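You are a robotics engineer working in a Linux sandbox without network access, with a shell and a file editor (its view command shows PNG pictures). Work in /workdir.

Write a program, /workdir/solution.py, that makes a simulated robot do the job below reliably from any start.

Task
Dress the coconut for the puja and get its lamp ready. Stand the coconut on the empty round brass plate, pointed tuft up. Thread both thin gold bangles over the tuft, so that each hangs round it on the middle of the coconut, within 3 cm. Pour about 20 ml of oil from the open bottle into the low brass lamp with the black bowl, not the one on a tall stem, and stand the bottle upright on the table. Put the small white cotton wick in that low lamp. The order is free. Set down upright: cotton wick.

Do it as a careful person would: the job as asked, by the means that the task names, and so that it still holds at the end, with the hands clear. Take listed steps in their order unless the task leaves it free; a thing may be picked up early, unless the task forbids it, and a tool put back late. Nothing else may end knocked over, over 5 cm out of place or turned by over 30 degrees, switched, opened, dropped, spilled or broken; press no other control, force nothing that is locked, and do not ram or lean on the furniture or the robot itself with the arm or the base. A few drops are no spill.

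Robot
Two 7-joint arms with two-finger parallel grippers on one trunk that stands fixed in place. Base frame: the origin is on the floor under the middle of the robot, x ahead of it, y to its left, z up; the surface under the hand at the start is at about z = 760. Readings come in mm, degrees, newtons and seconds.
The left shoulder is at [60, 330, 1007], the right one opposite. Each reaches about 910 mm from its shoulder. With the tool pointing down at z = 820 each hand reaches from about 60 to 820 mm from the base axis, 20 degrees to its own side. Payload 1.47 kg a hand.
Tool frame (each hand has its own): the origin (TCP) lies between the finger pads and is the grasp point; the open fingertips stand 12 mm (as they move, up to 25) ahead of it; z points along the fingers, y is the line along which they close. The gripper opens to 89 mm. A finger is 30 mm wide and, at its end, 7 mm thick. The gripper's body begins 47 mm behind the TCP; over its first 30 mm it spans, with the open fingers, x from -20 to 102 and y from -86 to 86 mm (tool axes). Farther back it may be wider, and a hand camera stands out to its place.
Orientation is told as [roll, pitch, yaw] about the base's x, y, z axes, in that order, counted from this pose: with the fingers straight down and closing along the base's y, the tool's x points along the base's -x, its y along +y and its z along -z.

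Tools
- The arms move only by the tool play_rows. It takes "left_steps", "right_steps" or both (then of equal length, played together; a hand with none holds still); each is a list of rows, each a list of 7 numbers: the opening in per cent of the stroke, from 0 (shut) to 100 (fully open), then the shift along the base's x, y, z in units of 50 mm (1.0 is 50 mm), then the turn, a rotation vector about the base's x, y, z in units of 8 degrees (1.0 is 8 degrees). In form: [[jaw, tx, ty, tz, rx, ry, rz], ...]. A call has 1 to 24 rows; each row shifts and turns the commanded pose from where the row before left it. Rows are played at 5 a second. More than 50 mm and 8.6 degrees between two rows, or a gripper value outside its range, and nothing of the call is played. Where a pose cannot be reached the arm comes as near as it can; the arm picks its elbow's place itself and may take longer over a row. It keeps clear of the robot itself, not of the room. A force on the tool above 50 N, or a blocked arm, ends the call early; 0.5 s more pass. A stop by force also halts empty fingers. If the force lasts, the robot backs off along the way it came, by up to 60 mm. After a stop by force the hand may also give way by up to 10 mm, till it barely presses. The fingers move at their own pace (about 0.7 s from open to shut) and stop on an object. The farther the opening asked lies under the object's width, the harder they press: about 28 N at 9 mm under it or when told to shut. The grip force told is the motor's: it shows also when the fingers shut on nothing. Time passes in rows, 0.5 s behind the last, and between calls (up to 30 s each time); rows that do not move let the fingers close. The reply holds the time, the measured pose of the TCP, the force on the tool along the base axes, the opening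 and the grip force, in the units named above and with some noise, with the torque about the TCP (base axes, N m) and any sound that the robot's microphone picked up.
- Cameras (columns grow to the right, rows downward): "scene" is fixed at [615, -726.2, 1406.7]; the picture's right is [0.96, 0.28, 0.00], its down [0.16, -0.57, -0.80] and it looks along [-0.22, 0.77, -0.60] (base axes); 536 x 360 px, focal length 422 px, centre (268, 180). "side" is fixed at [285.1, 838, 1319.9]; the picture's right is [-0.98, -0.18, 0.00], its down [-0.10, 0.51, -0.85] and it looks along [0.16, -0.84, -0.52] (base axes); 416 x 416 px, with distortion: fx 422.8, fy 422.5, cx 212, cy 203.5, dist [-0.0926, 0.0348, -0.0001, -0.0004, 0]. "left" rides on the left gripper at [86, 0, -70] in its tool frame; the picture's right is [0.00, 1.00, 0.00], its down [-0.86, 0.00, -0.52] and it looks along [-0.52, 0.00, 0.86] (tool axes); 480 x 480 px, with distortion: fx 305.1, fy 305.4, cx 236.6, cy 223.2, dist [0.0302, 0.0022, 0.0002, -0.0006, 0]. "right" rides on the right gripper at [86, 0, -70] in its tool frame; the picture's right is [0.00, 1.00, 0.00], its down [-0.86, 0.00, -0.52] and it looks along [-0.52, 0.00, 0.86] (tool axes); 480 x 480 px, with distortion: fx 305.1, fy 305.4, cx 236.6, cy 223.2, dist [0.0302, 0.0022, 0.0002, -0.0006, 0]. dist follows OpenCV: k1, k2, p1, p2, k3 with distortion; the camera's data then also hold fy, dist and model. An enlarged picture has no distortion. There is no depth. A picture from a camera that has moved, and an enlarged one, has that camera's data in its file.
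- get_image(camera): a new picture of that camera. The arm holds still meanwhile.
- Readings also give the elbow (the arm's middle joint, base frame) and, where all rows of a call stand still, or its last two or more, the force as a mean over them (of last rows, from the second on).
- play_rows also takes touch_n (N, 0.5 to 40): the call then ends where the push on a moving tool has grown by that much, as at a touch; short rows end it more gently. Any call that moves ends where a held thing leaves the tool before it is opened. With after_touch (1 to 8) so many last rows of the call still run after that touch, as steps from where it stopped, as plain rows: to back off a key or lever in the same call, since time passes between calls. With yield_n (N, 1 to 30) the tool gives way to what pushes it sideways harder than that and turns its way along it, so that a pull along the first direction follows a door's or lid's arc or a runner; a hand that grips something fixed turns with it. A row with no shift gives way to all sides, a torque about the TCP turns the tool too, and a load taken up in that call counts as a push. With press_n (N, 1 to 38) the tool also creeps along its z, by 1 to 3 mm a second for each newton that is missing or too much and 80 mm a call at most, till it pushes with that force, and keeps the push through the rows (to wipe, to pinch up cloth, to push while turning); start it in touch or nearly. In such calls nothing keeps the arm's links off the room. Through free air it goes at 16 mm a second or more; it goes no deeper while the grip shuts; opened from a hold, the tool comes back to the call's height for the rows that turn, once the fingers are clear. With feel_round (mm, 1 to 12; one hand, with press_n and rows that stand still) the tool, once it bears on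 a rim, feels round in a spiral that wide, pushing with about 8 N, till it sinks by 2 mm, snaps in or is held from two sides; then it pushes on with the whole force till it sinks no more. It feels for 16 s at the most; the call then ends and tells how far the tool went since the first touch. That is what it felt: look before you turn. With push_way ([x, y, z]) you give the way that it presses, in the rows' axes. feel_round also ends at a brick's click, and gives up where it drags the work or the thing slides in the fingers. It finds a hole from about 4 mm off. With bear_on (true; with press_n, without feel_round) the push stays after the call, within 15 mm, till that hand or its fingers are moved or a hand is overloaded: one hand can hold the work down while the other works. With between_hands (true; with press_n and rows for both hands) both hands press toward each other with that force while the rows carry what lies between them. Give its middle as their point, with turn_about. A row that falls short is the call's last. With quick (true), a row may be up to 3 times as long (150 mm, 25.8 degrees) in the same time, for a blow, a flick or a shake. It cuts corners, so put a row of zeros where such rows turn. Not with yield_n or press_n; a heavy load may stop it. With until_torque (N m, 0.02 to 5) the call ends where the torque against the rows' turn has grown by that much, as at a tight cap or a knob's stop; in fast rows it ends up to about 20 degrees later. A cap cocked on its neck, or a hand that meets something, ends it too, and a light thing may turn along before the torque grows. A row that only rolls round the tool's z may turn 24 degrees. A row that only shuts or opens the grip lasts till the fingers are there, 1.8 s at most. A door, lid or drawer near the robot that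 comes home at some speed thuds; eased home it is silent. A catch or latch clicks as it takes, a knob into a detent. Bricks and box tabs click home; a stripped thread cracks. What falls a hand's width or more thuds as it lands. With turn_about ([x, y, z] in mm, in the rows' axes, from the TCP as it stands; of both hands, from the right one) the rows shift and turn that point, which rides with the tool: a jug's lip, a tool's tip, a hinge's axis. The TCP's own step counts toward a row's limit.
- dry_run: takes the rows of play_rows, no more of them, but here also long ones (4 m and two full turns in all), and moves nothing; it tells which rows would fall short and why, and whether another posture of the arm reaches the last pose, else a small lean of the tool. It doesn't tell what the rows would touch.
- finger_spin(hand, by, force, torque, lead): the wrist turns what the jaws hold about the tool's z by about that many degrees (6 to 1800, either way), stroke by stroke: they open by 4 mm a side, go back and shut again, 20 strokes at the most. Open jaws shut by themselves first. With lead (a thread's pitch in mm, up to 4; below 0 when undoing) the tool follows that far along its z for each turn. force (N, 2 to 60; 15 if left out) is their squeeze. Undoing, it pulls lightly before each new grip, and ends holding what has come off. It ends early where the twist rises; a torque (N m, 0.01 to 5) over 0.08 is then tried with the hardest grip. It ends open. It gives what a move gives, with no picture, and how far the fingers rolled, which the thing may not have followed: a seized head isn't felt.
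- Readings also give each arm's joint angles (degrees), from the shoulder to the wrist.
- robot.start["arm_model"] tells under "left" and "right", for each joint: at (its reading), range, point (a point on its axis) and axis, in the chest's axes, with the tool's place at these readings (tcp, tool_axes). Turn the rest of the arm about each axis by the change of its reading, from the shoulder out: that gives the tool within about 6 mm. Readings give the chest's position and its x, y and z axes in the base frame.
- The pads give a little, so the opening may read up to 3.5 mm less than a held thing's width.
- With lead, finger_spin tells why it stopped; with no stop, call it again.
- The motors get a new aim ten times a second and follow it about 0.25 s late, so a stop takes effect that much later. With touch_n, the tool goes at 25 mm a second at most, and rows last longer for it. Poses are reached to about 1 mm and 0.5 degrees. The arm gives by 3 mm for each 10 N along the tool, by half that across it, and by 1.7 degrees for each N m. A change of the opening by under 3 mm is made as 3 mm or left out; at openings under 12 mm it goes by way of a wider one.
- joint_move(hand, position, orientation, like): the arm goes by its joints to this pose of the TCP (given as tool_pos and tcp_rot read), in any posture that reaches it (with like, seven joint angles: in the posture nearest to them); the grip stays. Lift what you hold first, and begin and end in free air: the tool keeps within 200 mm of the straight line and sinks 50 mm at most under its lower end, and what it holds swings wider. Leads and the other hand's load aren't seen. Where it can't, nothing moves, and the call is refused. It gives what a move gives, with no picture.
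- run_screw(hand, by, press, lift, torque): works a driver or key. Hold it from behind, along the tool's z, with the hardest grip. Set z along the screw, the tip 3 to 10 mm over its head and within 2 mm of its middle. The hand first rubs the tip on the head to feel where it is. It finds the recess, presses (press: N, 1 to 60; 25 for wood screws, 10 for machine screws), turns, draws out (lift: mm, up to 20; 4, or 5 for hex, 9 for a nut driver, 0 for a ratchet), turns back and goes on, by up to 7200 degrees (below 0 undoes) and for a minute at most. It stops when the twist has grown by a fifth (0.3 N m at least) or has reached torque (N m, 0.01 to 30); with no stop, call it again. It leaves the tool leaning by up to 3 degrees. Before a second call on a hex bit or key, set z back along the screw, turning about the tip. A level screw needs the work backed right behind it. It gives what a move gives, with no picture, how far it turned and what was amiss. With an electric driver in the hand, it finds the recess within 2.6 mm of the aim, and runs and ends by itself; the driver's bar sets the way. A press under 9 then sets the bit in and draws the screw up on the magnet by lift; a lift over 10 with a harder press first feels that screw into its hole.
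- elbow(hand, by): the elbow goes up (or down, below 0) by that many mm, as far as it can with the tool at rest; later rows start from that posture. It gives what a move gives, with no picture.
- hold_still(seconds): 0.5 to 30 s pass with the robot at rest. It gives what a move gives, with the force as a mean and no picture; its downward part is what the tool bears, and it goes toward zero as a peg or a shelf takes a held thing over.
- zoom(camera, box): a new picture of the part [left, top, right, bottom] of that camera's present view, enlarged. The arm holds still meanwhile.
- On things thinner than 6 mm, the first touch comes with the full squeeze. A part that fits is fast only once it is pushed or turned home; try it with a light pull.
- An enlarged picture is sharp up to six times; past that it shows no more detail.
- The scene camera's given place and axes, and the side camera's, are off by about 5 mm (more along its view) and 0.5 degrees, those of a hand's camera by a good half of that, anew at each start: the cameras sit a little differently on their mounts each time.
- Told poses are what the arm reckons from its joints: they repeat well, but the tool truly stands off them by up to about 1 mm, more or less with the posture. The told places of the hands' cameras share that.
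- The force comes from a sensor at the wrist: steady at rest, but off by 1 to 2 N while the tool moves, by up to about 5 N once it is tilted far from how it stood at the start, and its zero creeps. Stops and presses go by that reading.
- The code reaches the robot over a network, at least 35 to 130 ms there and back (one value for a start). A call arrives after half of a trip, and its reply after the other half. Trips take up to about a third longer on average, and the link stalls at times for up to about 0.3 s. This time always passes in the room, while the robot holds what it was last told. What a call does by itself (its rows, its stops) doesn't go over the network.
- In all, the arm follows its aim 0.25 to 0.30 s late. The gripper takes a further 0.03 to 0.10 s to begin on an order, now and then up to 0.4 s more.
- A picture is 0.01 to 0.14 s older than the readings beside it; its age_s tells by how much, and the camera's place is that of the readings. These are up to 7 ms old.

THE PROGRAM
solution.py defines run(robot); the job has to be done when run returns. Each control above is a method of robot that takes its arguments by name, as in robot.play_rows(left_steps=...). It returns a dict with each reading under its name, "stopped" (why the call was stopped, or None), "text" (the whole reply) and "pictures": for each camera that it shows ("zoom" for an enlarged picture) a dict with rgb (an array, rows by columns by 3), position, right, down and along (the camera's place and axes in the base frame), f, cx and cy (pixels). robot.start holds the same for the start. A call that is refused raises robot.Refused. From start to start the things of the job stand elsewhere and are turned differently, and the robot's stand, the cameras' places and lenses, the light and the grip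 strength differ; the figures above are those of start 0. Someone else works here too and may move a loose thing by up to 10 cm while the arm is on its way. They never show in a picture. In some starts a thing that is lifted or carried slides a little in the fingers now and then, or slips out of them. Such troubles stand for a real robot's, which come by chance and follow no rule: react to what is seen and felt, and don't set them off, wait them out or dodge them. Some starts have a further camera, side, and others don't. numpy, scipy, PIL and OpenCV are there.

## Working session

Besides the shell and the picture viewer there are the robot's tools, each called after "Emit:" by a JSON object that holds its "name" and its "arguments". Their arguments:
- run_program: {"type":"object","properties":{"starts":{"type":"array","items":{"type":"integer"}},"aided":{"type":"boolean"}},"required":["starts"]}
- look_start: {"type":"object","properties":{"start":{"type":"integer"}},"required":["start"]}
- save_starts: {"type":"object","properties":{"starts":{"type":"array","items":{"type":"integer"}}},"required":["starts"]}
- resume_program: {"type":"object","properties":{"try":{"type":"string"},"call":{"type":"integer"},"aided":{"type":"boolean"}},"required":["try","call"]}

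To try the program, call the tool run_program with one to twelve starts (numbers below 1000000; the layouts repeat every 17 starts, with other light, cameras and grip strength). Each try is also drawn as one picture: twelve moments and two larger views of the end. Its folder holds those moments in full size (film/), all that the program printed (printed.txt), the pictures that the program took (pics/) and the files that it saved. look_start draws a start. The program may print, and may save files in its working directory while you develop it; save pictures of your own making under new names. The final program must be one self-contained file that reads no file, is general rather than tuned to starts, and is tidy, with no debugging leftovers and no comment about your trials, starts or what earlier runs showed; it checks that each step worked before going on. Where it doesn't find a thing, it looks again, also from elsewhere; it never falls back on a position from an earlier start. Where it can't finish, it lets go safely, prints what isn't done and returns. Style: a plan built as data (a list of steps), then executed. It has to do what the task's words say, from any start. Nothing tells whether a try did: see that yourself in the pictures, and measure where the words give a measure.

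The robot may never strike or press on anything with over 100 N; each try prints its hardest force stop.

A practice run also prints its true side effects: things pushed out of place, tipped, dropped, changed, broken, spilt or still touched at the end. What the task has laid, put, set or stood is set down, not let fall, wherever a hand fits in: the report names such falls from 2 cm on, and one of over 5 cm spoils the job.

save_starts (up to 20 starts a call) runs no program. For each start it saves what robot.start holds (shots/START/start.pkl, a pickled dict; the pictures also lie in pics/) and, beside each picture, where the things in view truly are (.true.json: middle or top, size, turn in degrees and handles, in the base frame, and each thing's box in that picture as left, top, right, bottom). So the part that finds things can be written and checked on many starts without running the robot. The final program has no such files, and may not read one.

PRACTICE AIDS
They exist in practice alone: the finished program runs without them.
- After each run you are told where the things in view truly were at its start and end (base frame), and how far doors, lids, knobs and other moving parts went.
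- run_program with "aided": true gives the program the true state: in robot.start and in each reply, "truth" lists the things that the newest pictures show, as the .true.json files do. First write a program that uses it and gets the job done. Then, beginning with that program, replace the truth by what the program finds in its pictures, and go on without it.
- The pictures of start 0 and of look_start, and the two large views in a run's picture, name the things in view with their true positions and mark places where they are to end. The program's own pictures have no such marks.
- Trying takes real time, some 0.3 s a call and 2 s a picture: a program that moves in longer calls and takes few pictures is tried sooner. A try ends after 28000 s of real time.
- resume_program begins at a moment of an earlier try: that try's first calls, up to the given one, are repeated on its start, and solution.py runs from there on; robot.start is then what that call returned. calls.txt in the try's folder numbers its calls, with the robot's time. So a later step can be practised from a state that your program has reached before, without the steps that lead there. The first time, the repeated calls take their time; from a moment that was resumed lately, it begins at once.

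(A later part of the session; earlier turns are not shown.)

```bash
cd /workdir && cat src/d_scene.py src/e_gauge.py src/dev.py; sed -n 278,304p src/f_job.py
```

```text
# ---------------------------------------------------------------- the table and the room on it

# Each thing as stacked cylinders (radius, height), to keep the hands clear of it.
SHAPES = {
    "plate": [(90, 18)],
    "lamp": [(47, 43), (9, 52)],
    "bottle": [(26, 110), (16, 149)],
    "coconut": [(54, 80), (44, 104), (27, 128), (13, 161)],
    "bangle": [(35, 6)],
    "wick": [(9, 29)],
}
BANGLES = 2
WORK_AREA = (np.array([540.0, 0.0, TABLE]), (250, 650))   # its middle and half its size
CELL = 5.0


def hand_balls(opening):
    """Balls (x, y, z, radius) in the tool frame that fill the hand and the wrist."""
    tip, pad = fingertips(opening), opening / 2
    link = np.interp(opening, [30, STROKE], [56, 76]), np.interp(opening, [30, STROKE], [-47, -70])
    paired = [(11, pad + 4, tip - 4, 5), (-11, pad + 4, tip - 4, 5), (0, pad + 4, tip - 25, 14),
              (0, pad + 7, tip - 45, 15), (0, *link, 12), (3, 28, -75, 28), (0, 22, -120, 36), (45, 55, -247, 78)]
    single = [(3, 0, -75, 28), (-42, 0, -101, 25), (93, 0, -83, 21), (60, 0, -108, 12),
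              (0, 0, -170, 50), (0, 0, -245, 60)]
    return np.array(paired + [(x, -y, z, radius) for x, y, z, radius in paired] + single, float)


def bulky(mask):
    """What is left of a map of cells without its pinholes and its small patches."""
    for change, size in ((cv2.MORPH_CLOSE, 3), (cv2.MORPH_OPEN, 15)):
        mask = cv2.morphologyEx(mask.astype(np.uint8), change, cv2.getStructuringElement(cv2.MORPH_ELLIPSE, (size, size)))
    return mask > 0


def distances(mask):
    """How far each cell is from the nearest one outside the mask."""
    return CELL * cv2.distanceTransform(mask.astype(np.uint8), cv2.DIST_L2, 5)


def overlap(kind, place, other_kind, other_place):
    """Whether two things could not both stand at these places."""
    room = SHAPES[kind][0][0] + SHAPES[other_kind][0][0] - 25
    return apart(place, other_place) < room and {kind, other_kind} != {"coconut", "plate"}


class Scene:
    """Where the things stand, where the table is bare and where the other things are: low dishes, the tall red box."""

    def __init__(self):
        self.things = {kind: [] for kind in MARKS}
        self.cells = level_grid(*WORK_AREA, CELL)
        self.bare = self.clutter = None

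    def __getitem__(self, kind):
        return self.things[kind][0]

    def survey(self, views):
        """Map the table from views of all of it; returns the kinds of things that they show."""
        def anywhere(*names):
            return np.max([view.sample(view.colours[name], self.cells) for view in views for name in names], 0) > 0.5

        x, y = self.cells[:, 0, 0], self.cells[0, :, 1]
        wood = anywhere("wood")
        edge = x[np.argmax(wood[:, np.abs(y) < 500].mean(1) > 0.4)]
        shown = []
        for kind, mark in MARKS.items():
            sightings = [seen for view in views for seen in view.find(mark, *WORK_AREA, step=1.5)]
            dbg(kind, [(round(s.score, 2), s.at[:2].round().tolist()) for s in sightings])
            places = []
            for seen in sorted(sightings, key=lambda seen: -seen.score):
                if (seen.at[0] > edge and len(places) < (BANGLES if kind == "bangle" else 1)
                        and not any(overlap(kind, seen.at, *other) for other in shown)):
                    places.append(seen.at)
                    shown.append((kind, seen.at))
            if places or kind in ("bangle", "wick"):
                self.things[kind] = places
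        other = ~anywhere("flat", "brass", "husk") & (self.cells[..., 0] > edge)
        for plate in self.things["plate"]:
            other &= np.linalg.norm(self.cells - plate, axis=-1) > 90
        tall = other & (anywhere("red") | ~anywhere("flat", "solid"))
        self.clutter = [(height, distances(~bulky(mask))) for height, mask in ((35, other), (115, tall))]
        for bangle in self.things["bangle"]:
            wood |= np.linalg.norm(self.cells - bangle, axis=-1) < 48
        self.bare = distances(np.pad(wood, 1))[1:-1, 1:-1]
        dbg('edge', edge)
        return {kind for kind, _ in shown}

    def note(self, kind, place):
        """Correct the place of the thing of this kind that was known to be nearest."""
        others = sorted(self.things[kind], key=lambda known: apart(known, place))[1:]
        self.things[kind] = [place] + others

    def bare_spot(self, hands, near, toward):
        """A bare place with room round it that these hands reach, near one place and on the way toward another."""
        def distance(place):
            return np.linalg.norm(self.cells[..., :2] - place[:2], axis=-1)

        cost = distance(near) + 0.5 * distance(toward) + np.interp(self.bare, [0, 55, 95], [2300, 100, 0])
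        for hand in hands:
            cost += 10 * np.maximum(distance(hand.shoulder) - 590, 0)
        for place in self.things["coconut"] + self.things["bottle"] + self.things["lamp"]:
            cost += 10 * np.maximum(160 - distance(place), 0)
        return self.cells[np.unravel_index(cost.argmin(), cost.shape)]

    def crowding(self, poses, opening, but=(), load=()):
        """By how many mm a hand at these poses, with the balls of its load, comes too near to things."""
        balls = np.vstack([hand_balls(opening), np.reshape(load, (-1, 4))])
        centres = np.concatenate([pose.at + balls[:, :3] @ pose.axes.T for pose in poses])
        radii = np.tile(balls[:, 3], len(poses))
        cell = np.round((centres - self.cells[0, 0])[:, :2] / CELL).astype(int)
        row, column = np.clip(cell, 0, np.subtract(self.bare.shape, 1)).T
        blocks = [(free[row, column], TABLE + height) for height, free in self.clutter]
        blocks += [(np.linalg.norm(centres[:, :2] - place[:2], axis=1) - radius, place[2] + height)
                   for kind, places in self.things.items() if kind not in but
                   for place in places for radius, height in SHAPES[kind]]
        gap = 15.0
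        for aside, top in blocks:
            over = centres[:, 2] - top
            outside = np.hypot(np.maximum(aside, 0), np.maximum(over, 0))
            gap = min(gap, np.min(outside + np.minimum(np.maximum(aside, over), 0) - radii))
        return 15.0 - gap


def strain(hand, pose):
    """By how many mm a pose takes the wrist out of the range where the arm works well."""
    reach = np.linalg.norm(pose.at - 247 * pose.axes[:, 2] - hand.shoulder)
    return max(0.0, 350 - reach, reach - 640)


# ---------------------------------------------------------------- measuring the oil

# The inside of the lamp's bowl: radius, height over the table, and the ml that fill it so far.
BOWL = np.array([(6, 22, 0.2), (20, 22, 1), (26, 22.2, 2), (28, 23, 3), (29.5, 25, 8),
                 (32, 29, 20), (33.25, 31, 26.5), (34.5, 34.5, 39), (35, 36.5, 47)])
FAINT_EDGE, DARK_EDGE = 0.035, 0.22   # steps in brightness at the edge of running oil and of oil at rest
MENISCUS_ML = 5.0                     # oil at rest creeps up the wall and reads so much too high
LAMP_RIM = Mark(43, "brass", (36.5, 39), "brass", [(39, 41.5)], -0.2)


class Gauge:
    """A hand camera that reads the oil in the lamp off its edge on the far wall of the bowl."""

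    def __init__(self, body, hand, lamp):
        self.body, self.hand, self.lamp = body, hand, lamp
        self.lamp = self.find_rim(self.look(), 24, 0.25)
        arc = np.r_[0, np.cumsum(np.hypot(*np.diff(BOWL[:, :2], axis=0).T))]
        radius, height, self.ml = (np.interp(np.arange(0, arc[-1], 0.2), arc, column) for column in BOWL.T)
        spokes = np.array([way(hand.pose.heading + turn) for turn in range(-70, 71, 2)])
        self.wall = self.lamp + radius[:, None, None] * spokes + height[:, None, None] * UP

    @staticmethod
    def stand(hand, lamp):
        """Where the hand watches from: its own side, flat enough to see under the bottle's neck."""
        heading = -90 * hand.side
        return Pose.placing(CAMERA, lamp - 322 * way(heading) + 300 * UP, heading, 56)

    def look(self):
        return self.body.look_closely(self.hand, self.lamp + 30 * UP, 60)

    def find_rim(self, view, reach, step):
        found = view.find(LAMP_RIM, self.lamp, reach, step)
        dbg('rim', found[:1])
        ensure(found and apart(found[0].at, self.lamp) < reach - 1, "the lamp is not where it was")
        return found[0].at

    def read(self):
        """The ml of oil in the lamp."""
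        view = self.look()
        self.find_rim(view, 7, 1.0)
        light = cv2.blur(view.sample(view.green, self.wall), (3, 3))
        rise = np.median(light[6:] - light[:-6], axis=1)
        dbg('rise', round(float(rise.max()), 3), round(self.ml[rise.argmax() + 3], 1))
        if rise.max() < FAINT_EDGE:
            return 0.0
        return max(0.0, float(self.ml[rise.argmax() + 3]) - MENISCUS_ML * (rise.max() > DARK_EDGE))


_LOG = None
def dbg(*a):
    if _LOG:
        with np.printoptions(precision=1, suppress=True, legacy='1.25'):
            print(*a, file=_LOG, flush=True)
class _Proxy:
    def __init__(s, r): s.r = r; s.start = r.start; s.Refused = r.Refused; s.n = 0
    def __getattr__(s, name):
        def f(**k):
            s.n += 1
            r = getattr(s.r, name)(**k)
            if name == 'play_rows':
                o = [f"#{s.n} t{r['t']}", len(k.get('left_steps') or k.get('right_steps'))]
                for h in ('left', 'right'):
                    if h + '_steps' in k:
                        o += [h[0], r[h+'_tool_pos'], 'F', r[h+'_wrist_force'], 'w', r[h+'_width'], 'J', [round(j) for j in r[h+'_joint angles']]]
                if r['stopped']: o.append('STOP ' + r['stopped'][:110])
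                o += [l[:200] for l in r['text'].split('\n') if 'short' in l or 'sound' in l or 'heard' in l]
                dbg('   ', *o)
            elif name in ('get_image', 'zoom'): dbg('    ', f"#{s.n}", name, k['camera'])
            return r
        return f
def dbg_start(robot):
    global _LOG
    _LOG = open('log.txt', 'w')
    return _Proxy(robot)
        body.travel({hand: pose.shifted(CRADLE_OVER * UP) for hand, pose in stands.items()})
        for height in (CRADLE_OVER - 15, CRADLE_OVER - 30, CRADLE_OVER - 45):
            known = self.scene["coconut"]
            ensure(any(body.look(hand).find(MARKS["coconut"]._replace(least=0.25), known, 22, 1.0, NEAR_SIZES)
                       for hand in stands), "the coconut is not where it was")
            body.move({hand: pose.shifted(height * UP) for hand, pose in stands.items()}, speed=15)

    def nudge_coconut(self, coconut, plate):
        """Slide the coconut toward the plate with the one hand that reaches it, low down so that it does not tip."""
        body, hand, far = self.body, self.body.nearest(coconut), 70
        aim = near_heading(bearing(coconut, plate), hand.facing(coconut))
        foot = coconut - 8 * UP

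        def cost(heading):
            path = [self.half_cradle(foot, heading, radius) for radius in np.linspace(CRADLE_WIDE, 24 - far, 6)]
            load = [*path[0].axes.T @ (foot + 45 * UP - 32 * way(heading) - path[0].at), 45]
            return (2 * self.scene.crowding(path, STROKE, ["coconut"], load) + strain(hand, path[0]) / 3
                    + abs(heading - aim) / 5)

        heading = self.ranked(aim + np.arange(-40, 41, 10), cost)[0]
        dbg('nudge', aim, heading, cost(heading))
        self.sink_beside_coconut({hand: self.half_cradle(coconut, heading, CRADLE_WIDE)})
        foot = self.confirm(body.look(hand), "coconut", 24) - 8 * UP
        body.move({hand: self.half_cradle(foot, heading, CRADLE_WIDE)}, speed=10, touch_n=5)
        try:
            body.move({hand: self.half_cradle(foot, heading, 24 - far)}, speed=4, touch_n=15)
        finally:
```

Emit:
{"name": "run_program", "arguments": {"starts": [103,110,44,62,46,47,48], "aided": true}}

```text
start 103: the program ran to its end; ended at 392 s after 241 calls; force stops 0; side effects: bangle was dropped, not set down; picture: runs/019_start103/film.png
truly, at the start (base frame, mm): coconut middle [580.0, 383.0, 838.0], turned 89.0 degrees; brass flower plate middle [545.0, 30.0, 769.0], turned -90.0 degrees; gold bangle middle [473.0, 240.0, 762.0], turned -89.0 degrees; gold bangle middle [487.0, -137.0, 762.0], turned 12.0 degrees; lamp oil bottle middle [481.0, -489.0, 834.0], turned 22.0 degrees; low brass lamp middle [647.0, -263.0, 781.0], turned 90.0 degrees; puja table top [770.0, 50.0, 760.0], turned -90.0 degrees; cotton wick middle [569.0, 515.0, 774.0], turned -169.0 degrees; kubera lamp top [641.0, -263.0, 782.0], turned 90.0 degrees; cash box lock middle [702.0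, 605.0, 826.0], turned to 0.0 degrees (shut 0.0, open 90.0)
truly, at the end (base frame, mm): coconut middle [545.0, 29.0, 842.0], turned 88.0 degrees; brass flower plate middle [545.0, 30.0, 769.0], turned -90.0 degrees; gold bangle middle [522.0, 94.0, 775.0], turned -119.0 degrees; gold bangle middle [547.0, 26.0, 874.0], turned 22.0 degrees; lamp oil bottle middle [481.0, -489.0, 834.0], turned 22.0 degrees; low brass lamp middle [647.0, -263.0, 781.0], turned 90.0 degrees; puja table top [770.0, 50.0, 760.0], turned -90.0 degrees; cotton wick middle [569.0, 515.0, 774.0], turned -169.0 degrees; kubera lamp top [641.0, -263.0, 782.0], turned 90.0 degrees; cash box lock middle [702.0, 605.0, 826.0], turned to 0.0 degrees (shut 0.0, open 90.0); rubber key tag middle [761.0, 47.0, 783.0], turned to -0.0 degrees (shut 0.0, open 100.0); cash box lid middle [746.0, 605.0, 840.0], turned to -0.0 degrees (shut 0.0, open 105.0); dimple key middle [783.0, 68.0, 768.0], turned -5.0 degrees; rose petal middle [699.0, 397.0, 766.0], turned 66.0 degrees; large split ring middle [776.0, 32.0, 769.0], turned to -0.0 degrees (shut 0.0, open 110.0); rose petal middle [721.0, 419.0, 766.0], turned -108.0 degrees
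truly, parts that move: cash box lock turns from 0 (shut) to 90 (open) degrees: 0 at the start, 0 to 0 on the way, 0 at the end; rubber key tag turns from 0 (shut) to 100 (open) degrees: -0 at the start, -0 to -0 on the way, -0 at the end; large split ring turns from 0 (shut) to 110 (open) degrees: -0 at the start, -0 to -0 on the way, -0 at the end; medallion turns from 0 (shut) to 100 (open) degrees: 0 at the start, 0 to 0 on the way, 0 at the end; cash box lid turns from 0 (shut) to 105 (open) degrees: -0 at the start, -0 to -0 on the way, -0 at the end
drop: a pose is out of reach
drop: a pose is out of reach
drop: a pose is out of reach
drop: a pose is out of reach
drop: a pose is out of reach
drop: a pose is out of reach
drop: a pose is out of reach
drop: could not find the bangle
thread the second bangle: a pose is out of reach
thread the second bangle: a pose is out of reach
thread the second bangle: a pose is out of reach
thread the second bangle: a pose is out of reach
thread the second bangle: a pose is out of reach
thread the second bangle: a pose is out of reach
see that the coconut is still on the plate: a pose is out of reach
see that the coconut is still on the plate: a pose is out of reach
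see that the coconut is still on the plate: a pose is out of reach
see that the bottle still stands: a pose is out of reach
take the hands clear: a pose is out of reach
take the hands clear: a pose is out of reach
take the hands clear: a pose is out of reach
Not done: drop; drop; thread the second bangle; see that the coconut is still on the plate; see that the bottle still stands; take the hands clear

start 110: the program ran to its end; ended at 559 s after 356 calls; force stops 0; side effects: bangle was dropped, not set down; picture: runs/019_start110/film.png
truly, at the start (base frame, mm): coconut middle [530.0, 200.0, 838.0], turned -90.0 degrees; brass flower plate middle [495.0, 30.0, 769.0], turned -90.0 degrees; gold bangle middle [375.0, 254.0, 762.0], turned 126.0 degrees; gold bangle middle [382.0, -275.0, 762.0], turned -59.0 degrees; lamp oil bottle middle [576.0, -306.0, 834.0], turned -74.0 degrees; low brass lamp middle [389.0, -161.0, 781.0], turned 7.0 degrees; puja table top [720.0, 50.0, 760.0], turned -90.0 degrees; cotton wick middle [520.0, 377.0, 774.0], turned 144.0 degrees; kubera lamp top [388.0, -155.0, 782.0], turned 7.0 degrees; oil bottle cap middle [600.0, -370.0, 767.0], turned -90.0 degrees; rose petal middle [677.0, 360.0, 766.0], turned 96.0 degrees; rose petal middle [649.0, 397.0, 766.0], turned 66.0 degrees; rubber key tag middle [711.0, 47.0, 783.0], turned to -0.0 degrees (shut 0.0, open 100.0); rose petal middle [673.0, 385.0, 766.0], turned -100.0 degrees; rose petal middle [704.0, 351.0, 766.0], turned -33.0 degrees; large split ring middle [726.0, 32.0, 769.0], turned to -0.0 degrees (shut 0.0, open 110.0)
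truly, at the end (base frame, mm): coconut middle [497.0, 32.0, 842.0], turned -90.0 degrees; brass flower plate middle [495.0, 30.0, 769.0], turned -90.0 degrees; gold bangle middle [496.0, 32.0, 874.0], turned 101.0 degrees; gold bangle middle [496.0, 34.0, 878.0], turned -51.0 degrees; lamp oil bottle middle [576.0, -306.0, 834.0], turned -74.0 degrees; low brass lamp middle [375.0, -179.0, 781.0], turned 9.0 degrees; puja table top [720.0, 50.0, 760.0], turned -90.0 degrees; cotton wick middle [520.0, 377.0, 774.0], turned 144.0 degrees; kubera lamp top [374.0, -174.0, 782.0], turned 9.0 degrees; oil bottle cap middle [600.0, -370.0, 767.0], turned -90.0 degrees
truly, parts that move: rubber key tag turns from 0 (shut) to 100 (open) degrees: -0 at the start, -0 to -0 on the way, -0 at the end; large split ring turns from 0 (shut) to 110 (open) degrees: -0 at the start, -0 to -0 on the way, -0 at the end; medallion turns from 0 (shut) to 100 (open) degrees: 0 at the start, 0 to 0 on the way, 0 at the end; cash box lock turns from 0 (shut) to 90 (open) degrees: 0 at the start, 0 to 0 on the way, 0 at the end; cash box lid turns from 0 (shut) to 105 (open) degrees: -0 at the start, -0 to -0 on the way, -0 at the end
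drop: stopped in row 4 (right hand): the held thing left the tool; the commanded pose is now the measured one
drop: stopped in row 6 (right hand): the held thing left the tool; the commanded pose is now the measured one
thread the second bangle: could not find the bangle
thread the second bangle: could not find the bangle
thread the second bangle: could not find the bangle
All steps are done.

start 44: the program ran to its end; ended at 613 s after 383 calls; force stops 0; side effects: bangle was dropped, not set down; picture: runs/019_start44/film.png
truly, at the start (base frame, mm): coconut middle [571.0, 185.0, 838.0], turned 4.0 degrees; brass flower plate middle [545.0, -20.0, 769.0], turned -90.0 degrees; gold bangle middle [435.0, 140.0, 762.0], turned 30.0 degrees; gold bangle middle [473.0, -179.0, 762.0], turned 19.0 degrees; lamp oil bottle middle [541.0, -448.0, 834.0], turned -106.0 degrees; low brass lamp middle [561.0, -342.0, 781.0], turned 151.0 degrees; puja table top [770.0, 0.0, 760.0], turned -90.0 degrees; cotton wick middle [499.0, 328.0, 774.0], turned 13.0 degrees; kubera lamp top [558.0, -347.0, 782.0], turned 151.0 degrees; rose petal middle [699.0, 347.0, 766.0], turned 66.0 degrees
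truly, at the end (base frame, mm): coconut middle [547.0, -19.0, 842.0], turned 3.0 degrees; brass flower plate middle [545.0, -20.0, 769.0], turned -90.0 degrees; gold bangle middle [548.0, -22.0, 877.0], turned -166.0 degrees; gold bangle middle [547.0, -19.0, 873.0], turned 34.0 degrees; lamp oil bottle middle [541.0, -448.0, 834.0], turned -106.0 degrees; low brass lamp middle [561.0, -342.0, 781.0], turned 151.0 degrees; puja table top [770.0, 0.0, 760.0], turned -90.0 degrees; cotton wick middle [499.0, 328.0, 774.0], turned 13.0 degrees; kubera lamp top [558.0, -347.0, 782.0], turned 151.0 degrees
truly, parts that move: rubber key tag turns from 0 (shut) to 100 (open) degrees: -0 at the start, -0 to -0 on the way, -0 at the end; large split ring turns from 0 (shut) to 110 (open) degrees: -0 at the start, -0 to -0 on the way, -0 at the end; medallion turns from 0 (shut) to 100 (open) degrees: 0 at the start, 0 to 0 on the way, 0 at the end; locker door turns from 0 (shut) to 120 (open) degrees: 0 at the start, 0 to 0 on the way, 0 at the end; cash box lock turns from 0 (shut) to 90 (open) degrees: 0 at the start, 0 to 0 on the way, 0 at the end; cash box lid turns from 0 (shut) to 105 (open) degrees: -0 at the start, -0 to -0 on the way, -0 at the end
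drop: stopped in row 10 (left hand): the held thing left the tool; the commanded pose is now the measured one
drop: could not find the bangle
drop: could not find the bangle
drop: could not find the bangle
thread the second bangle: could not find the bangle
All steps are done.

start 62: the program ran to its end; ended at 689 s after 395 calls; force stops 0; side effects: bangle was dropped, not set down; picture: runs/019_start62/film.png
truly, at the start (base frame, mm): coconut middle [581.0, 327.0, 838.0], turned 166.0 degrees; brass flower plate middle [595.0, 30.0, 769.0], turned -90.0 degrees; gold bangle middle [447.0, 241.0, 762.0], turned 25.0 degrees; gold bangle middle [456.0, -187.0, 762.0], turned -52.0 degrees; lamp oil bottle middle [622.0, -279.0, 834.0], turned 44.0 degrees; low brass lamp middle [562.0, -141.0, 781.0], turned -173.0 degrees; puja table top [820.0, 50.0, 760.0], turned -90.0 degrees; cotton wick middle [646.0, 421.0, 774.0], turned -119.0 degrees; kubera lamp top [563.0, -147.0, 782.0], turned -173.0 degrees
truly, at the end (base frame, mm): coconut middle [599.0, 31.0, 842.0], turned 165.0 degrees; brass flower plate middle [595.0, 30.0, 769.0], turned -90.0 degrees; gold bangle middle [516.0, 47.0, 780.0], turned 3.0 degrees; gold bangle middle [598.0, 34.0, 874.0], turned -31.0 degrees; lamp oil bottle middle [622.0, -279.0, 834.0], turned 44.0 degrees; low brass lamp middle [562.0, -141.0, 781.0], turned -173.0 degrees; puja table top [820.0, 50.0, 760.0], turned -90.0 degrees; cotton wick middle [646.0, 421.0, 774.0], turned -119.0 degrees; kubera lamp top [563.0, -147.0, 782.0], turned -173.0 degrees
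truly, parts that move: rubber key tag turns from 0 (shut) to 100 (open) degrees: -0 at the start, -0 to -0 on the way, -0 at the end; large split ring turns from 0 (shut) to 110 (open) degrees: -0 at the start, -0 to -0 on the way, -0 at the end; medallion turns from 0 (shut) to 100 (open) degrees: 0 at the start, 0 to 0 on the way, 0 at the end; cash box lock turns from 0 (shut) to 90 (open) degrees: 0 at the start, 0 to 0 on the way, 0 at the end; cash box lid turns from 0 (shut) to 105 (open) degrees: -0 at the start, -0 to -0 on the way, -0 at the end
thread the first bangle: stopped in row 3 (right hand): the held thing left the tool; the commanded pose is now the measured one
thread the second bangle: could not find the bangle
thread the second bangle: could not find the bangle
thread the second bangle: could not find the bangle
thread the second bangle: could not find the bangle
thread the second bangle: could not find the bangle
thread the second bangle: could not find the bangle
Not done: thread the second bangle

start 46: the program ran to its end; ended at 495 s after 354 calls; force stops 0; side effects: bangle was dropped, not set down; picture: runs/019_start46/film.png
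truly, at the start (base frame, mm): coconut middle [492.0, 145.0, 838.0], turned -12.0 degrees; brass flower plate middle [495.0, -20.0, 769.0], turned -90.0 degrees; gold bangle middle [363.0, 244.0, 762.0], turned 9.0 degrees; gold bangle middle [370.0, -262.0, 762.0], turned -7.0 degrees; lamp oil bottle middle [439.0, -348.0, 834.0], turned 136.0 degrees; low brass lamp middle [540.0, -179.0, 781.0], turned 66.0 degrees; puja table top [720.0, 0.0, 760.0], turned -90.0 degrees; cotton wick middle [339.0, 419.0, 774.0], turned -162.0 degrees; kubera lamp top [535.0, -177.0, 782.0], turned 66.0 degrees; oil bottle cap middle [600.0, -420.0, 767.0], turned -90.0 degrees
truly, at the end (base frame, mm): coconut middle [493.0, -12.0, 842.0], turned -17.0 degrees; brass flower plate middle [495.0, -20.0, 769.0], turned -90.0 degrees; gold bangle middle [495.0, -11.0, 874.0], turned -16.0 degrees; gold bangle middle [441.0, -38.0, 797.0], turned 113.0 degrees; lamp oil bottle middle [439.0, -348.0, 834.0], turned 136.0 degrees; low brass lamp middle [540.0, -179.0, 781.0], turned 66.0 degrees; puja table top [720.0, 0.0, 760.0], turned -90.0 degrees; cotton wick middle [339.0, 419.0, 774.0], turned -162.0 degrees; kubera lamp top [535.0, -177.0, 782.0], turned 66.0 degrees
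truly, parts that move: rubber key tag turns from 0 (shut) to 100 (open) degrees: -0 at the start, -0 to -0 on the way, -0 at the end; large split ring turns from 0 (shut) to 110 (open) degrees: -0 at the start, -0 to -0 on the way, -0 at the end; medallion turns from 0 (shut) to 100 (open) degrees: 0 at the start, 0 to 0 on the way, 0 at the end; locker door turns from 0 (shut) to 120 (open) degrees: 0 at the start, 0 to 0 on the way, 0 at the end; cash box lock turns from 0 (shut) to 90 (open) degrees: 0 at the start, 0 to 0 on the way, 0 at the end; cash box lid turns from 0 (shut) to 105 (open) degrees: -0 at the start, -0 to -0 on the way, -0 at the end
drop: could not find the bangle
drop: could not find the bangle
drop: could not find the bangle
drop: could not find the bangle
thread the second bangle: could not find the bangle
thread the second bangle: could not find the bangle
thread the second bangle: could not find the bangle
thread the second bangle: could not find the bangle
thread the second bangle: could not find the bangle
thread the second bangle: could not find the bangle
Not done: drop; thread the second bangle

start 47: the program ran to its end; ended at 376 s after 243 calls; force stops 0; side effects: bangle was dropped, not set down; picture: runs/019_start47/film.png
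truly, at the start (base frame, mm): coconut middle [580.0, 150.0, 838.0], turned -90.0 degrees; brass flower plate middle [545.0, -20.0, 769.0], turned -90.0 degrees; gold bangle middle [395.0, 114.0, 762.0], turned -146.0 degrees; gold bangle middle [440.0, -212.0, 762.0], turned -42.0 degrees; lamp oil bottle middle [510.0, -372.0, 834.0], turned 174.0 degrees; low brass lamp middle [562.0, -199.0, 781.0], turned 65.0 degrees; puja table top [770.0, 0.0, 760.0], turned -90.0 degrees; cotton wick middle [505.0, 306.0, 774.0], turned -20.0 degrees; kubera lamp top [557.0, -196.0, 782.0], turned 65.0 degrees
truly, at the end (base frame, mm): coconut middle [545.0, -19.0, 842.0], turned -90.0 degrees; brass flower plate middle [545.0, -20.0, 769.0], turned -90.0 degrees; gold bangle middle [546.0, -20.0, 877.0], turned -126.0 degrees; gold bangle middle [545.0, -19.0, 873.0], turned -26.0 degrees; lamp oil bottle middle [510.0, -372.0, 834.0], turned 174.0 degrees; low brass lamp middle [572.0, -224.0, 781.0], turned 72.0 degrees; puja table top [770.0, 0.0, 760.0], turned -90.0 degrees; cotton wick middle [505.0, 306.0, 774.0], turned -20.0 degrees; kubera lamp top [566.0, -222.0, 782.0], turned 72.0 degrees
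truly, parts that move: rubber key tag turns from 0 (shut) to 100 (open) degrees: -0 at the start, -0 to -0 on the way, -0 at the end; large split ring turns from 0 (shut) to 110 (open) degrees: -0 at the start, -0 to -0 on the way, -0 at the end; medallion turns from 0 (shut) to 100 (open) degrees: 0 at the start, 0 to 0 on the way, 0 at the end; locker door turns from 0 (shut) to 120 (open) degrees: 0 at the start, 0 to 0 on the way, 0 at the end
All steps are done.

start 48: the program ran to its end; ended at 478 s after 351 calls; force stops 0; side effects: bangle was dropped, not set down; picture: runs/019_start48/film.png
truly, at the start (base frame, mm): coconut middle [528.0, 364.0, 838.0], turned 90.0 degrees; brass flower plate middle [487.0, -9.0, 769.0], turned 180.0 degrees; gold bangle middle [346.0, 172.0, 762.0], turned 40.0 degrees; gold bangle middle [404.0, -273.0, 762.0], turned -125.0 degrees; lamp oil bottle middle [509.0, -377.0, 834.0], turned 79.0 degrees; low brass lamp middle [523.0, -246.0, 781.0], turned -83.0 degrees; puja table top [720.0, 0.0, 760.0], turned -90.0 degrees; cotton wick middle [390.0, 291.0, 774.0], turned 8.0 degrees; kubera lamp top [529.0, -245.0, 782.0], turned -83.0 degrees; rose petal middle [649.0, 347.0, 766.0], turned 66.0 degrees; rose petal middle [677.0, 310.0, 766.0], turned 96.0 degrees; rose petal middle [673.0, 335.0, 766.0], turned -100.0 degrees; rose petal middle [671.0, 369.0, 766.0], turned -108.0 degrees; rose petal middle [704.0, 301.0, 766.0], turned -33.0 degrees; rose petal middle [702.0, 336.0, 766.0], turned -172.0 degrees; rose petal middle [710.0, 317.0, 766.0], turned 142.0 degrees
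truly, at the end (base frame, mm): coconut middle [486.0, -5.0, 842.0], turned 90.0 degrees; brass flower plate middle [487.0, -9.0, 769.0], turned -180.0 degrees; gold bangle middle [486.0, -2.0, 874.0], turned 32.0 degrees; gold bangle middle [430.0, -23.0, 797.0], turned -93.0 degrees; lamp oil bottle middle [509.0, -377.0, 834.0], turned 79.0 degrees; low brass lamp middle [523.0, -246.0, 781.0], turned -83.0 degrees; puja table top [720.0, 0.0, 760.0], turned -90.0 degrees; cotton wick middle [390.0, 291.0, 774.0], turned 8.0 degrees; kubera lamp top [529.0, -245.0, 782.0], turned -83.0 degrees
truly, parts that move: rubber key tag turns from 0 (shut) to 100 (open) degrees: -0 at the start, -0 to -0 on the way, -0 at the end; large split ring turns from 0 (shut) to 110 (open) degrees: -0 at the start, -0 to -0 on the way, -0 at the end; medallion turns from 0 (shut) to 100 (open) degrees: 0 at the start, 0 to 0 on the way, 0 at the end; cash box lock turns from 0 (shut) to 90 (open) degrees: 0 at the start, 0 to 0 on the way, 0 at the end; cash box lid turns from 0 (shut) to 105 (open) degrees: -0 at the start, -0 to -0 on the way, -0 at the end; locker door turns from 0 (shut) to 120 (open) degrees: 0 at the start, 0 to 0 on the way, 0 at the end
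drop: could not find the bangle
drop: could not find the bangle
drop: could not find the bangle
drop: could not find the bangle
thread the second bangle: could not find the bangle
thread the second bangle: could not find the bangle
thread the second bangle: could not find the bangle
thread the second bangle: could not find the bangle
thread the second bangle: could not find the bangle
thread the second bangle: could not find the bangle
Not done: drop; thread the second bangle
```

```bash
cd /workdir && for s in 103 110 44 62 46 47 48; do echo "== $s"; grep -E '^(TRUTH.* left|stray|hook|SETBACK|seat)' runs/019_start$s/log.txt | cut -c1-230 | uniq | head -30; done
```

```text
== 103
seat [547.3  27.  894. ]
stray 0.1 281 54.0
TRUTH dropped 95 0 left [('oconut', [545.0, 29.0, 842.0], 0), (' plate', [545.0, 30.0, 769.0], 0), ('bangle', [521.0, 95.0, 776.0], 17), ('bangle', [547.0, 26.0, 874.0], 8)]
stray 0.73 109 66.0
hook right (109.0, 66.0) Pose(at=array([520.2, 109.5, 808.1]), heading=109.0, tilt=-20) 0.0
SETBACK drop a pose is out of reach
stray 0.73 109 72.0
hook right (109.0, 72.0) Pose(at=array([518.2, 115.1, 808.1]), heading=109.0, tilt=-20) 0.0
SETBACK drop a pose is out of reach
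stray 0.78 110 64.0
hook right (110.0, 64.0) Pose(at=array([519.5, 107.6, 808.1]), heading=110.0, tilt=-20) 0.0
TRUTH cleared left [('oconut', [545.0, 29.0, 842.0], 0), (' plate', [545.0, 30.0, 769.0], 0), ('bangle', [523.0, 93.0, 775.0], 17), ('bangle', [547.0, 26.0, 874.0], 8)]
SETBACK drop could not find the bangle
stray 0.79 109 64.0
hook right (109.0, 64.0) Pose(at=array([520.8, 107.6, 808.1]), heading=109.0, tilt=-20) 0.0
SETBACK thread the second bangle a pose is out of reach
stray 0.78 109 66.0
hook right (109.0, 66.0) Pose(at=array([520.2, 110. , 808.1]), heading=109.0, tilt=-20) 0.0
SETBACK thread the second bangle a pose is out of reach
stray 0.79 109 64.0
hook right (109.0, 64.0) Pose(at=array([520.8, 108.1, 808.1]), heading=109.0, tilt=-20) 0.0
SETBACK thread the second bangle a pose is out of reach
SETBACK see that the coconut is still on the plate a pose is out of reach
SETBACK see that the bottle still stands a pose is out of reach
SETBACK take the hands clear a pose is out of reach
== 110
seat [499.7  31.7 893. ]
stray 0.02 13 54.0
TRUTH dropped 95 0 left [('oconut', [497.0, 32.0, 842.0], 0), (' plate', [495.0, 30.0, 769.0], 0), ('bangle', [497.0, 33.0, 874.0], 3), ('bangle', [460.0, -56.0, 775.0], 24)]
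stray 0.61 248 92.0
hook left (248.0, 92.0) Pose(at=array([457.9, -65. , 784. ]), heading=-112.0, tilt=0) 12.515245089618187
TRUTH cleared left [('oconut', [497.0, 32.0, 842.0], 0), (' plate', [495.0, 30.0, 769.0], 0), ('bangle', [497.0, 33.0, 874.0], 3), ('bangle', [451.0, -84.0, 762.0], 0)]
SETBACK drop stopped in row 4 (right hand): the held thing left the tool; the commanded pose is now the measured one
SETBACK drop stopped in row 6 (right hand): the held thing left the tool; the commanded pose is now the measured one
TRUTH dropped 80 30 left [('oconut', [497.0, 32.0, 842.0], 0), (' plate', [495.0, 30.0, 769.0], 0), ('bangle', [497.0, 33.0, 874.0], 3), ('bangle', [437.0, -79.0, 762.0], 180)]
stray 0.55 241 124.0
hook left (241.0, 124.0) Pose(at=array([436.4, -78.5, 784. ]), heading=-119.0, tilt=0) 12.890089157988662
TRUTH cleared left []
TRUTH dropped 105 -20 left [('oconut', [497.0, 32.0, 842.0], 0), (' plate', [495.0, 30.0, 769.0], 0), ('bangle', [497.0, 33.0, 874.0], 3), ('bangle', [488.0, -36.0, 775.0], 164)]
stray 0.64 263 66.0
hook left (263.0, 66.0) Pose(at=array([487. , -50.3, 808.1]), heading=-97.0, tilt=-20) 8.74158167310901
SETBACK thread the second bangle could not find the bangle
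stray 0.62 264 64.0
hook left (264.0, 64.0) Pose(at=array([488.1, -50. , 808.1]), heading=-96.0, tilt=-20) 9.360391159710915
SETBACK thread the second bangle could not find the bangle
stray 0.4 264 72.0
hook left (264.0, 72.0) Pose(at=array([487.8, -57.5, 808.1]), heading=-96.0, tilt=-20) 1.789950078814428
SETBACK thread the second bangle could not find the bangle
stray 0.53 263 90.0
hook left (263.0, 90.0) Pose(at=array([483.9, -71.7, 784. ]), heading=-97.0, tilt=0) 13.015978265451054
seat [497.2  35.  895.1]
stray 0.03 147 54.0
== 44
seat [548.4 -20.3 892.4]
stray 0.04 82 54.0
TRUTH dropped 95 0 left [('oconut', [547.0, -19.0, 842.0], 0), (' plate', [545.0, -20.0, 769.0], 0), ('bangle', [492.0, 57.0, 775.0], 24), ('bangle', [547.0, -21.0, 874.0], 3)]
stray 0.79 125 92.0
hook right (125.0, 92.0) Pose(at=array([487.4,  62.9, 784. ]), heading=125.0, tilt=0) 11.69004813208836
TRUTH cleared left [('oconut', [547.0, -19.0, 842.0], 0), (' plate', [545.0, -20.0, 769.0], 0), ('bangle', [470.0, 89.0, 762.0], 0), ('bangle', [547.0, -21.0, 874.0], 3)]
SETBACK drop stopped in row 10 (left hand): the held thing left the tool; the commanded pose is now the measured one
TRUTH dropped 80 30 left [('oconut', [547.0, -19.0, 842.0], 0), (' plate', [545.0, -20.0, 769.0], 0), ('bangle', [483.0, -47.0, 776.0], 163), ('bangle', [547.0, -21.0, 874.0], 3)]
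stray 0.95 204 68.0
hook left (204.0, 68.0) Pose(at=array([469.8, -56.4, 808.1]), heading=-156.0, tilt=-20) 2.780436037096763
TRUTH cleared left [('oconut', [547.0, -19.0, 842.0], 0), (' plate', [545.0, -20.0, 769.0], 0), ('bangle', [487.0, -49.0, 775.0], 164), ('bangle', [547.0, -21.0, 874.0], 3)]
SETBACK drop could not find the bangle
stray 0.96 207 64.0
hook left (207.0, 64.0) Pose(at=array([475.3, -58.5, 808.1]), heading=-153.0, tilt=-20) 6.726395446112448
TRUTH cleared left [('oconut', [547.0, -19.0, 842.0], 0), (' plate', [545.0, -20.0, 769.0], 0), ('bangle', [486.0, -53.0, 775.0], 163), ('bangle', [547.0, -21.0, 874.0], 3)]
SETBACK drop could not find the bangle
stray 0.77 210 66.0
hook left (210.0, 66.0) Pose(at=array([475.1, -63.2, 808.1]), heading=-150.0, tilt=-20) 4.8757899028029215
TRUTH cleared left [('oconut', [547.0, -19.0, 842.0], 0), (' plate', [545.0, -20.0, 769.0], 0), ('bangle', [466.0, -69.0, 775.0], 156), ('bangle', [547.0, -21.0, 874.0], 3)]
SETBACK drop could not find the bangle
stray 0.54 212 92.0
hook left (212.0, 92.0) Pose(at=array([459.2, -76.6, 784. ]), heading=-148.0, tilt=0) 10.376066871711703
TRUTH cleared left [('oconut', [547.0, -19.0, 842.0], 0), (' plate', [545.0, -20.0, 769.0], 0), ('bangle', [435.0, -92.0, 762.0], 180), ('bangle', [547.0, -21.0, 874.0], 3)]
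TRUTH dropped 105 -20 left [('oconut', [547.0, -19.0, 842.0], 0), (' plate', [545.0, -20.0, 769.0], 0), ('bangle', [495.0, -98.0, 775.0], 156), ('bangle', [547.0, -21.0, 874.0], 3)]
stray 0.61 238 92.0
hook left (238.0, 92.0) Pose(at=array([ 491.9, -109.3,  784. ]), heading=-122.0, tilt=0) 10.68796535519515
SETBACK thread the second bangle could not find the bangle
stray 0.4 240 98.0
hook left (240.0, 98.0) Pose(at=array([ 495. , -110.7,  784. ]), heading=-120.0, tilt=0) 10.101155413602239
seat [549.3 -21.4 894.9]
== 62
SETBACK thread the first bangle stopped in row 3 (right hand): the held thing left the tool; the commanded pose is now the measured one
seat [593.5  31.8 895.2]
stray 0.05 252 54.0
TRUTH dropped 95 0 left [('oconut', [598.0, 31.0, 842.0], 0), (' plate', [595.0, 30.0, 769.0], 0), ('bangle', [544.0, 107.0, 775.0], 24), ('bangle', [598.0, 33.0, 874.0], 6)]
stray 0.77 124 90.0
hook right (124.0, 90.0) Pose(at=array([541.4, 118.4, 784. ]), heading=124.0, tilt=0) 10.776944283960919
TRUTH cleared left [('oconut', [598.0, 31.0, 842.0], 0), (' plate', [595.0, 30.0, 769.0], 0), ('bangle', [526.0, 143.0, 762.0], 0), ('bangle', [598.0, 33.0, 874.0], 6)]
TRUTH dropped 80 30 left [('oconut', [598.0, 31.0, 842.0], 0), (' plate', [595.0, 30.0, 769.0], 0), ('bangle', [492.0, 14.0, 773.0], 161), ('bangle', [598.0, 33.0, 874.0], 6)]
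stray 0.49 190 102.0
hook left (190.0, 102.0) Pose(at=array([497.6,  14.6, 784. ]), heading=-170.0, tilt=0) 14.510889644117746
TRUTH cleared left [('oconut', [599.0, 31.0, 842.0], 0), (' plate', [595.0, 30.0, 769.0], 0), ('bangle', [454.0, 8.0, 762.0], 180), ('bangle', [598.0, 34.0, 874.0], 6)]
TRUTH dropped 105 -20 left [('oconut', [599.0, 31.0, 842.0], 0), (' plate', [595.0, 30.0, 769.0], 0), ('bangle', [529.0, 43.0, 775.0], 163), ('bangle', [598.0, 34.0, 874.0], 6)]
stray 0.63 169 64.0
hook right (169.0, 64.0) Pose(at=array([520.5,  47.9, 808.1]), heading=169.0, tilt=-20) 13.902078991966953
SETBACK thread the second bangle could not find the bangle
stray 0.76 170 64.0
hook right (170.0, 64.0) Pose(at=array([520.3,  47. , 808.1]), heading=170.0, tilt=-20) 13.56287925361373
SETBACK thread the second bangle could not find the bangle
stray 0.74 169 66.0
hook right (169.0, 66.0) Pose(at=array([518.1,  48.2, 808.1]), heading=169.0, tilt=-20) 11.41603710174369
SETBACK thread the second bangle could not find the bangle
stray 0.66 170 68.0
hook right (170.0, 68.0) Pose(at=array([515.8,  47.2, 808.1]), heading=170.0, tilt=-20) 9.523907081816802
SETBACK thread the second bangle could not find the bangle
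stray 0.72 170 66.0
hook right (170.0, 66.0) Pose(at=array([518.3,  46.8, 808.1]), heading=170.0, tilt=-20) 12.012136860482961
SETBACK thread the second bangle could not find the bangle
stray 0.65 169 64.0
hook right (169.0, 64.0) Pose(at=array([520. ,  47.9, 808.1]), heading=169.0, tilt=-20) 13.733456006432483
SETBACK thread the second bangle could not find the bangle
== 46
seat [492.2  -9.2 892.8]
stray 0.28 267 122.0
TRUTH dropped 95 0 left [('oconut', [493.0, -12.0, 842.0], 0), (' plate', [495.0, -20.0, 769.0], 0), ('bangle', [495.0, -11.0, 874.0], 5), ('bangle', [447.0, -97.0, 776.0], 25)]
stray 0.84 238 90.0
hook left (238.0, 90.0) Pose(at=array([ 440.9, -108.3,  784. ]), heading=-122.0, tilt=0) 8.6890327672646
TRUTH cleared left [('oconut', [493.0, -12.0, 842.0], 0), (' plate', [495.0, -20.0, 769.0], 0), ('bangle', [495.0, -11.0, 874.0], 5), ('bangle', [427.0, -129.0, 762.0], 0)]
TRUTH dropped 80 30 left [('oconut', [493.0, -12.0, 842.0], 0), (' plate', [495.0, -20.0, 769.0], 0), ('bangle', [495.0, -11.0, 874.0], 5), ('bangle', [441.0, -38.0, 797.0], 97)]
stray 0.27 302 118.0
TRUTH cleared left [('oconut', [493.0, -12.0, 842.0], 0), (' plate', [495.0, -20.0, 769.0], 0), ('bangle', [495.0, -11.0, 874.0], 5), ('bangle', [441.0, -38.0, 797.0], 97)]
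SETBACK drop could not find the bangle
stray 0.26 269 116.0
TRUTH cleared left [('oconut', [493.0, -12.0, 842.0], 0), (' plate', [495.0, -20.0, 769.0], 0), ('bangle', [495.0, -11.0, 874.0], 5), ('bangle', [441.0, -38.0, 797.0], 97)]
SETBACK drop could not find the bangle
stray 0.26 267 118.0
TRUTH cleared left [('oconut', [493.0, -12.0, 842.0], 0), (' plate', [495.0, -20.0, 769.0], 0), ('bangle', [495.0, -11.0, 874.0], 5), ('bangle', [441.0, -38.0, 797.0], 97)]
SETBACK drop could not find the bangle
stray 0.26 301 116.0
TRUTH cleared left [('oconut', [493.0, -12.0, 842.0], 0), (' plate', [495.0, -20.0, 769.0], 0), ('bangle', [495.0, -11.0, 874.0], 5), ('bangle', [441.0, -38.0, 797.0], 97)]
SETBACK drop could not find the bangle
stray 0.27 301 116.0
SETBACK thread the second bangle could not find the bangle
stray 0.26 301 116.0
SETBACK thread the second bangle could not find the bangle
stray 0.26 301 116.0
SETBACK thread the second bangle could not find the bangle
stray 0.25 301 116.0
SETBACK thread the second bangle could not find the bangle
stray 0.26 302 118.0
SETBACK thread the second bangle could not find the bangle
stray 0.27 301 116.0
== 47
seat [546.7 -17.4 891.3]
stray 0.19 278 124.0
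TRUTH dropped 95 0 left [('oconut', [545.0, -19.0, 842.0], 0), (' plate', [545.0, -20.0, 769.0], 0), ('bangle', [478.0, 42.0, 775.0], 24), ('bangle', [545.0, -19.0, 873.0], 1)]
stray 0.91 138 92.0
hook right (138.0, 92.0) Pose(at=array([469.5,  49.9, 784. ]), heading=138.0, tilt=0) 13.394609531587118
TRUTH cleared left [('oconut', [545.0, -19.0, 842.0], 0), (' plate', [545.0, -20.0, 769.0], 0), ('bangle', [448.0, 68.0, 762.0], 0), ('bangle', [545.0, -19.0, 873.0], 1)]
TRUTH dropped 80 30 left [('oconut', [545.0, -19.0, 842.0], 0), (' plate', [545.0, -20.0, 769.0], 0), ('bangle', [477.0, -90.0, 774.0], 159), ('bangle', [545.0, -19.0, 873.0], 1)]
stray 0.61 226 98.0
hook left (226.0, 98.0) Pose(at=array([474.5, -93.1, 784. ]), heading=-134.0, tilt=0) 13.205715334479883
TRUTH cleared left [('oconut', [545.0, -19.0, 842.0], 0), (' plate', [545.0, -20.0, 769.0], 0), ('bangle', [458.0, -110.0, 762.0], 180), ('bangle', [545.0, -19.0, 873.0], 1)]
TRUTH dropped 105 -20 left [('oconut', [545.0, -19.0, 842.0], 0), (' plate', [545.0, -20.0, 769.0], 0), ('bangle', [519.0, -110.0, 775.0], 157), ('bangle', [545.0, -19.0, 873.0], 1)]
stray 0.59 254 94.0
hook left (254.0, 94.0) Pose(at=array([ 517.6, -118. ,  784. ]), heading=-106.0, tilt=0) 47.0
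seat [547.  -18.4 895.1]
stray 0.04 122 54.0
== 48
seat [486.9  -1.1 895. ]
stray 0.03 48 54.0
TRUTH dropped 95 0 left [('oconut', [486.0, -5.0, 842.0], 0), (' plate', [487.0, -9.0, 769.0], 0), ('bangle', [486.0, -2.0, 874.0], 8), ('bangle', [417.0, -92.0, 772.0], 18)]
stray 0.71 230 108.0
hook left (230.0, 108.0) Pose(at=array([415.1, -91.2, 784. ]), heading=-130.0, tilt=0) 0.0
TRUTH cleared left [('oconut', [486.0, -5.0, 842.0], 0), (' plate', [487.0, -9.0, 769.0], 0), ('bangle', [486.0, -2.0, 874.0], 8), ('bangle', [388.0, -122.0, 762.0], 0)]
TRUTH dropped 80 30 left [('oconut', [486.0, -5.0, 842.0], 0), (' plate', [487.0, -9.0, 769.0], 0), ('bangle', [486.0, -2.0, 874.0], 8), ('bangle', [430.0, -23.0, 797.0], 98)]
stray 0.06 148 54.0
TRUTH cleared left [('oconut', [486.0, -5.0, 842.0], 0), (' plate', [487.0, -9.0, 769.0], 0), ('bangle', [486.0, -2.0, 874.0], 8), ('bangle', [430.0, -23.0, 797.0], 98)]
SETBACK drop could not find the bangle
stray 0.08 213 54.0
TRUTH cleared left [('oconut', [486.0, -5.0, 842.0], 0), (' plate', [487.0, -9.0, 769.0], 0), ('bangle', [486.0, -2.0, 874.0], 8), ('bangle', [430.0, -23.0, 797.0], 98)]
SETBACK drop could not find the bangle
stray 0.08 213 54.0
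TRUTH cleared left [('oconut', [486.0, -5.0, 842.0], 0), (' plate', [487.0, -9.0, 769.0], 0), ('bangle', [486.0, -2.0, 874.0], 8), ('bangle', [430.0, -23.0, 797.0], 98)]
SETBACK drop could not find the bangle
stray 0.08 148 54.0
TRUTH cleared left [('oconut', [486.0, -5.0, 842.0], 0), (' plate', [487.0, -9.0, 769.0], 0), ('bangle', [486.0, -2.0, 874.0], 8), ('bangle', [430.0, -23.0, 797.0], 98)]
SETBACK drop could not find the bangle
stray 0.07 250 54.0
SETBACK thread the second bangle could not find the bangle
stray 0.08 147 56.0
SETBACK thread the second bangle could not find the bangle
stray 0.07 147 54.0
SETBACK thread the second bangle could not find the bangle
stray 0.06 145 56.0
SETBACK thread the second bangle could not find the bangle
stray 0.1 147 56.0
SETBACK thread the second bangle could not find the bangle
stray 0.08 147 54.0
```

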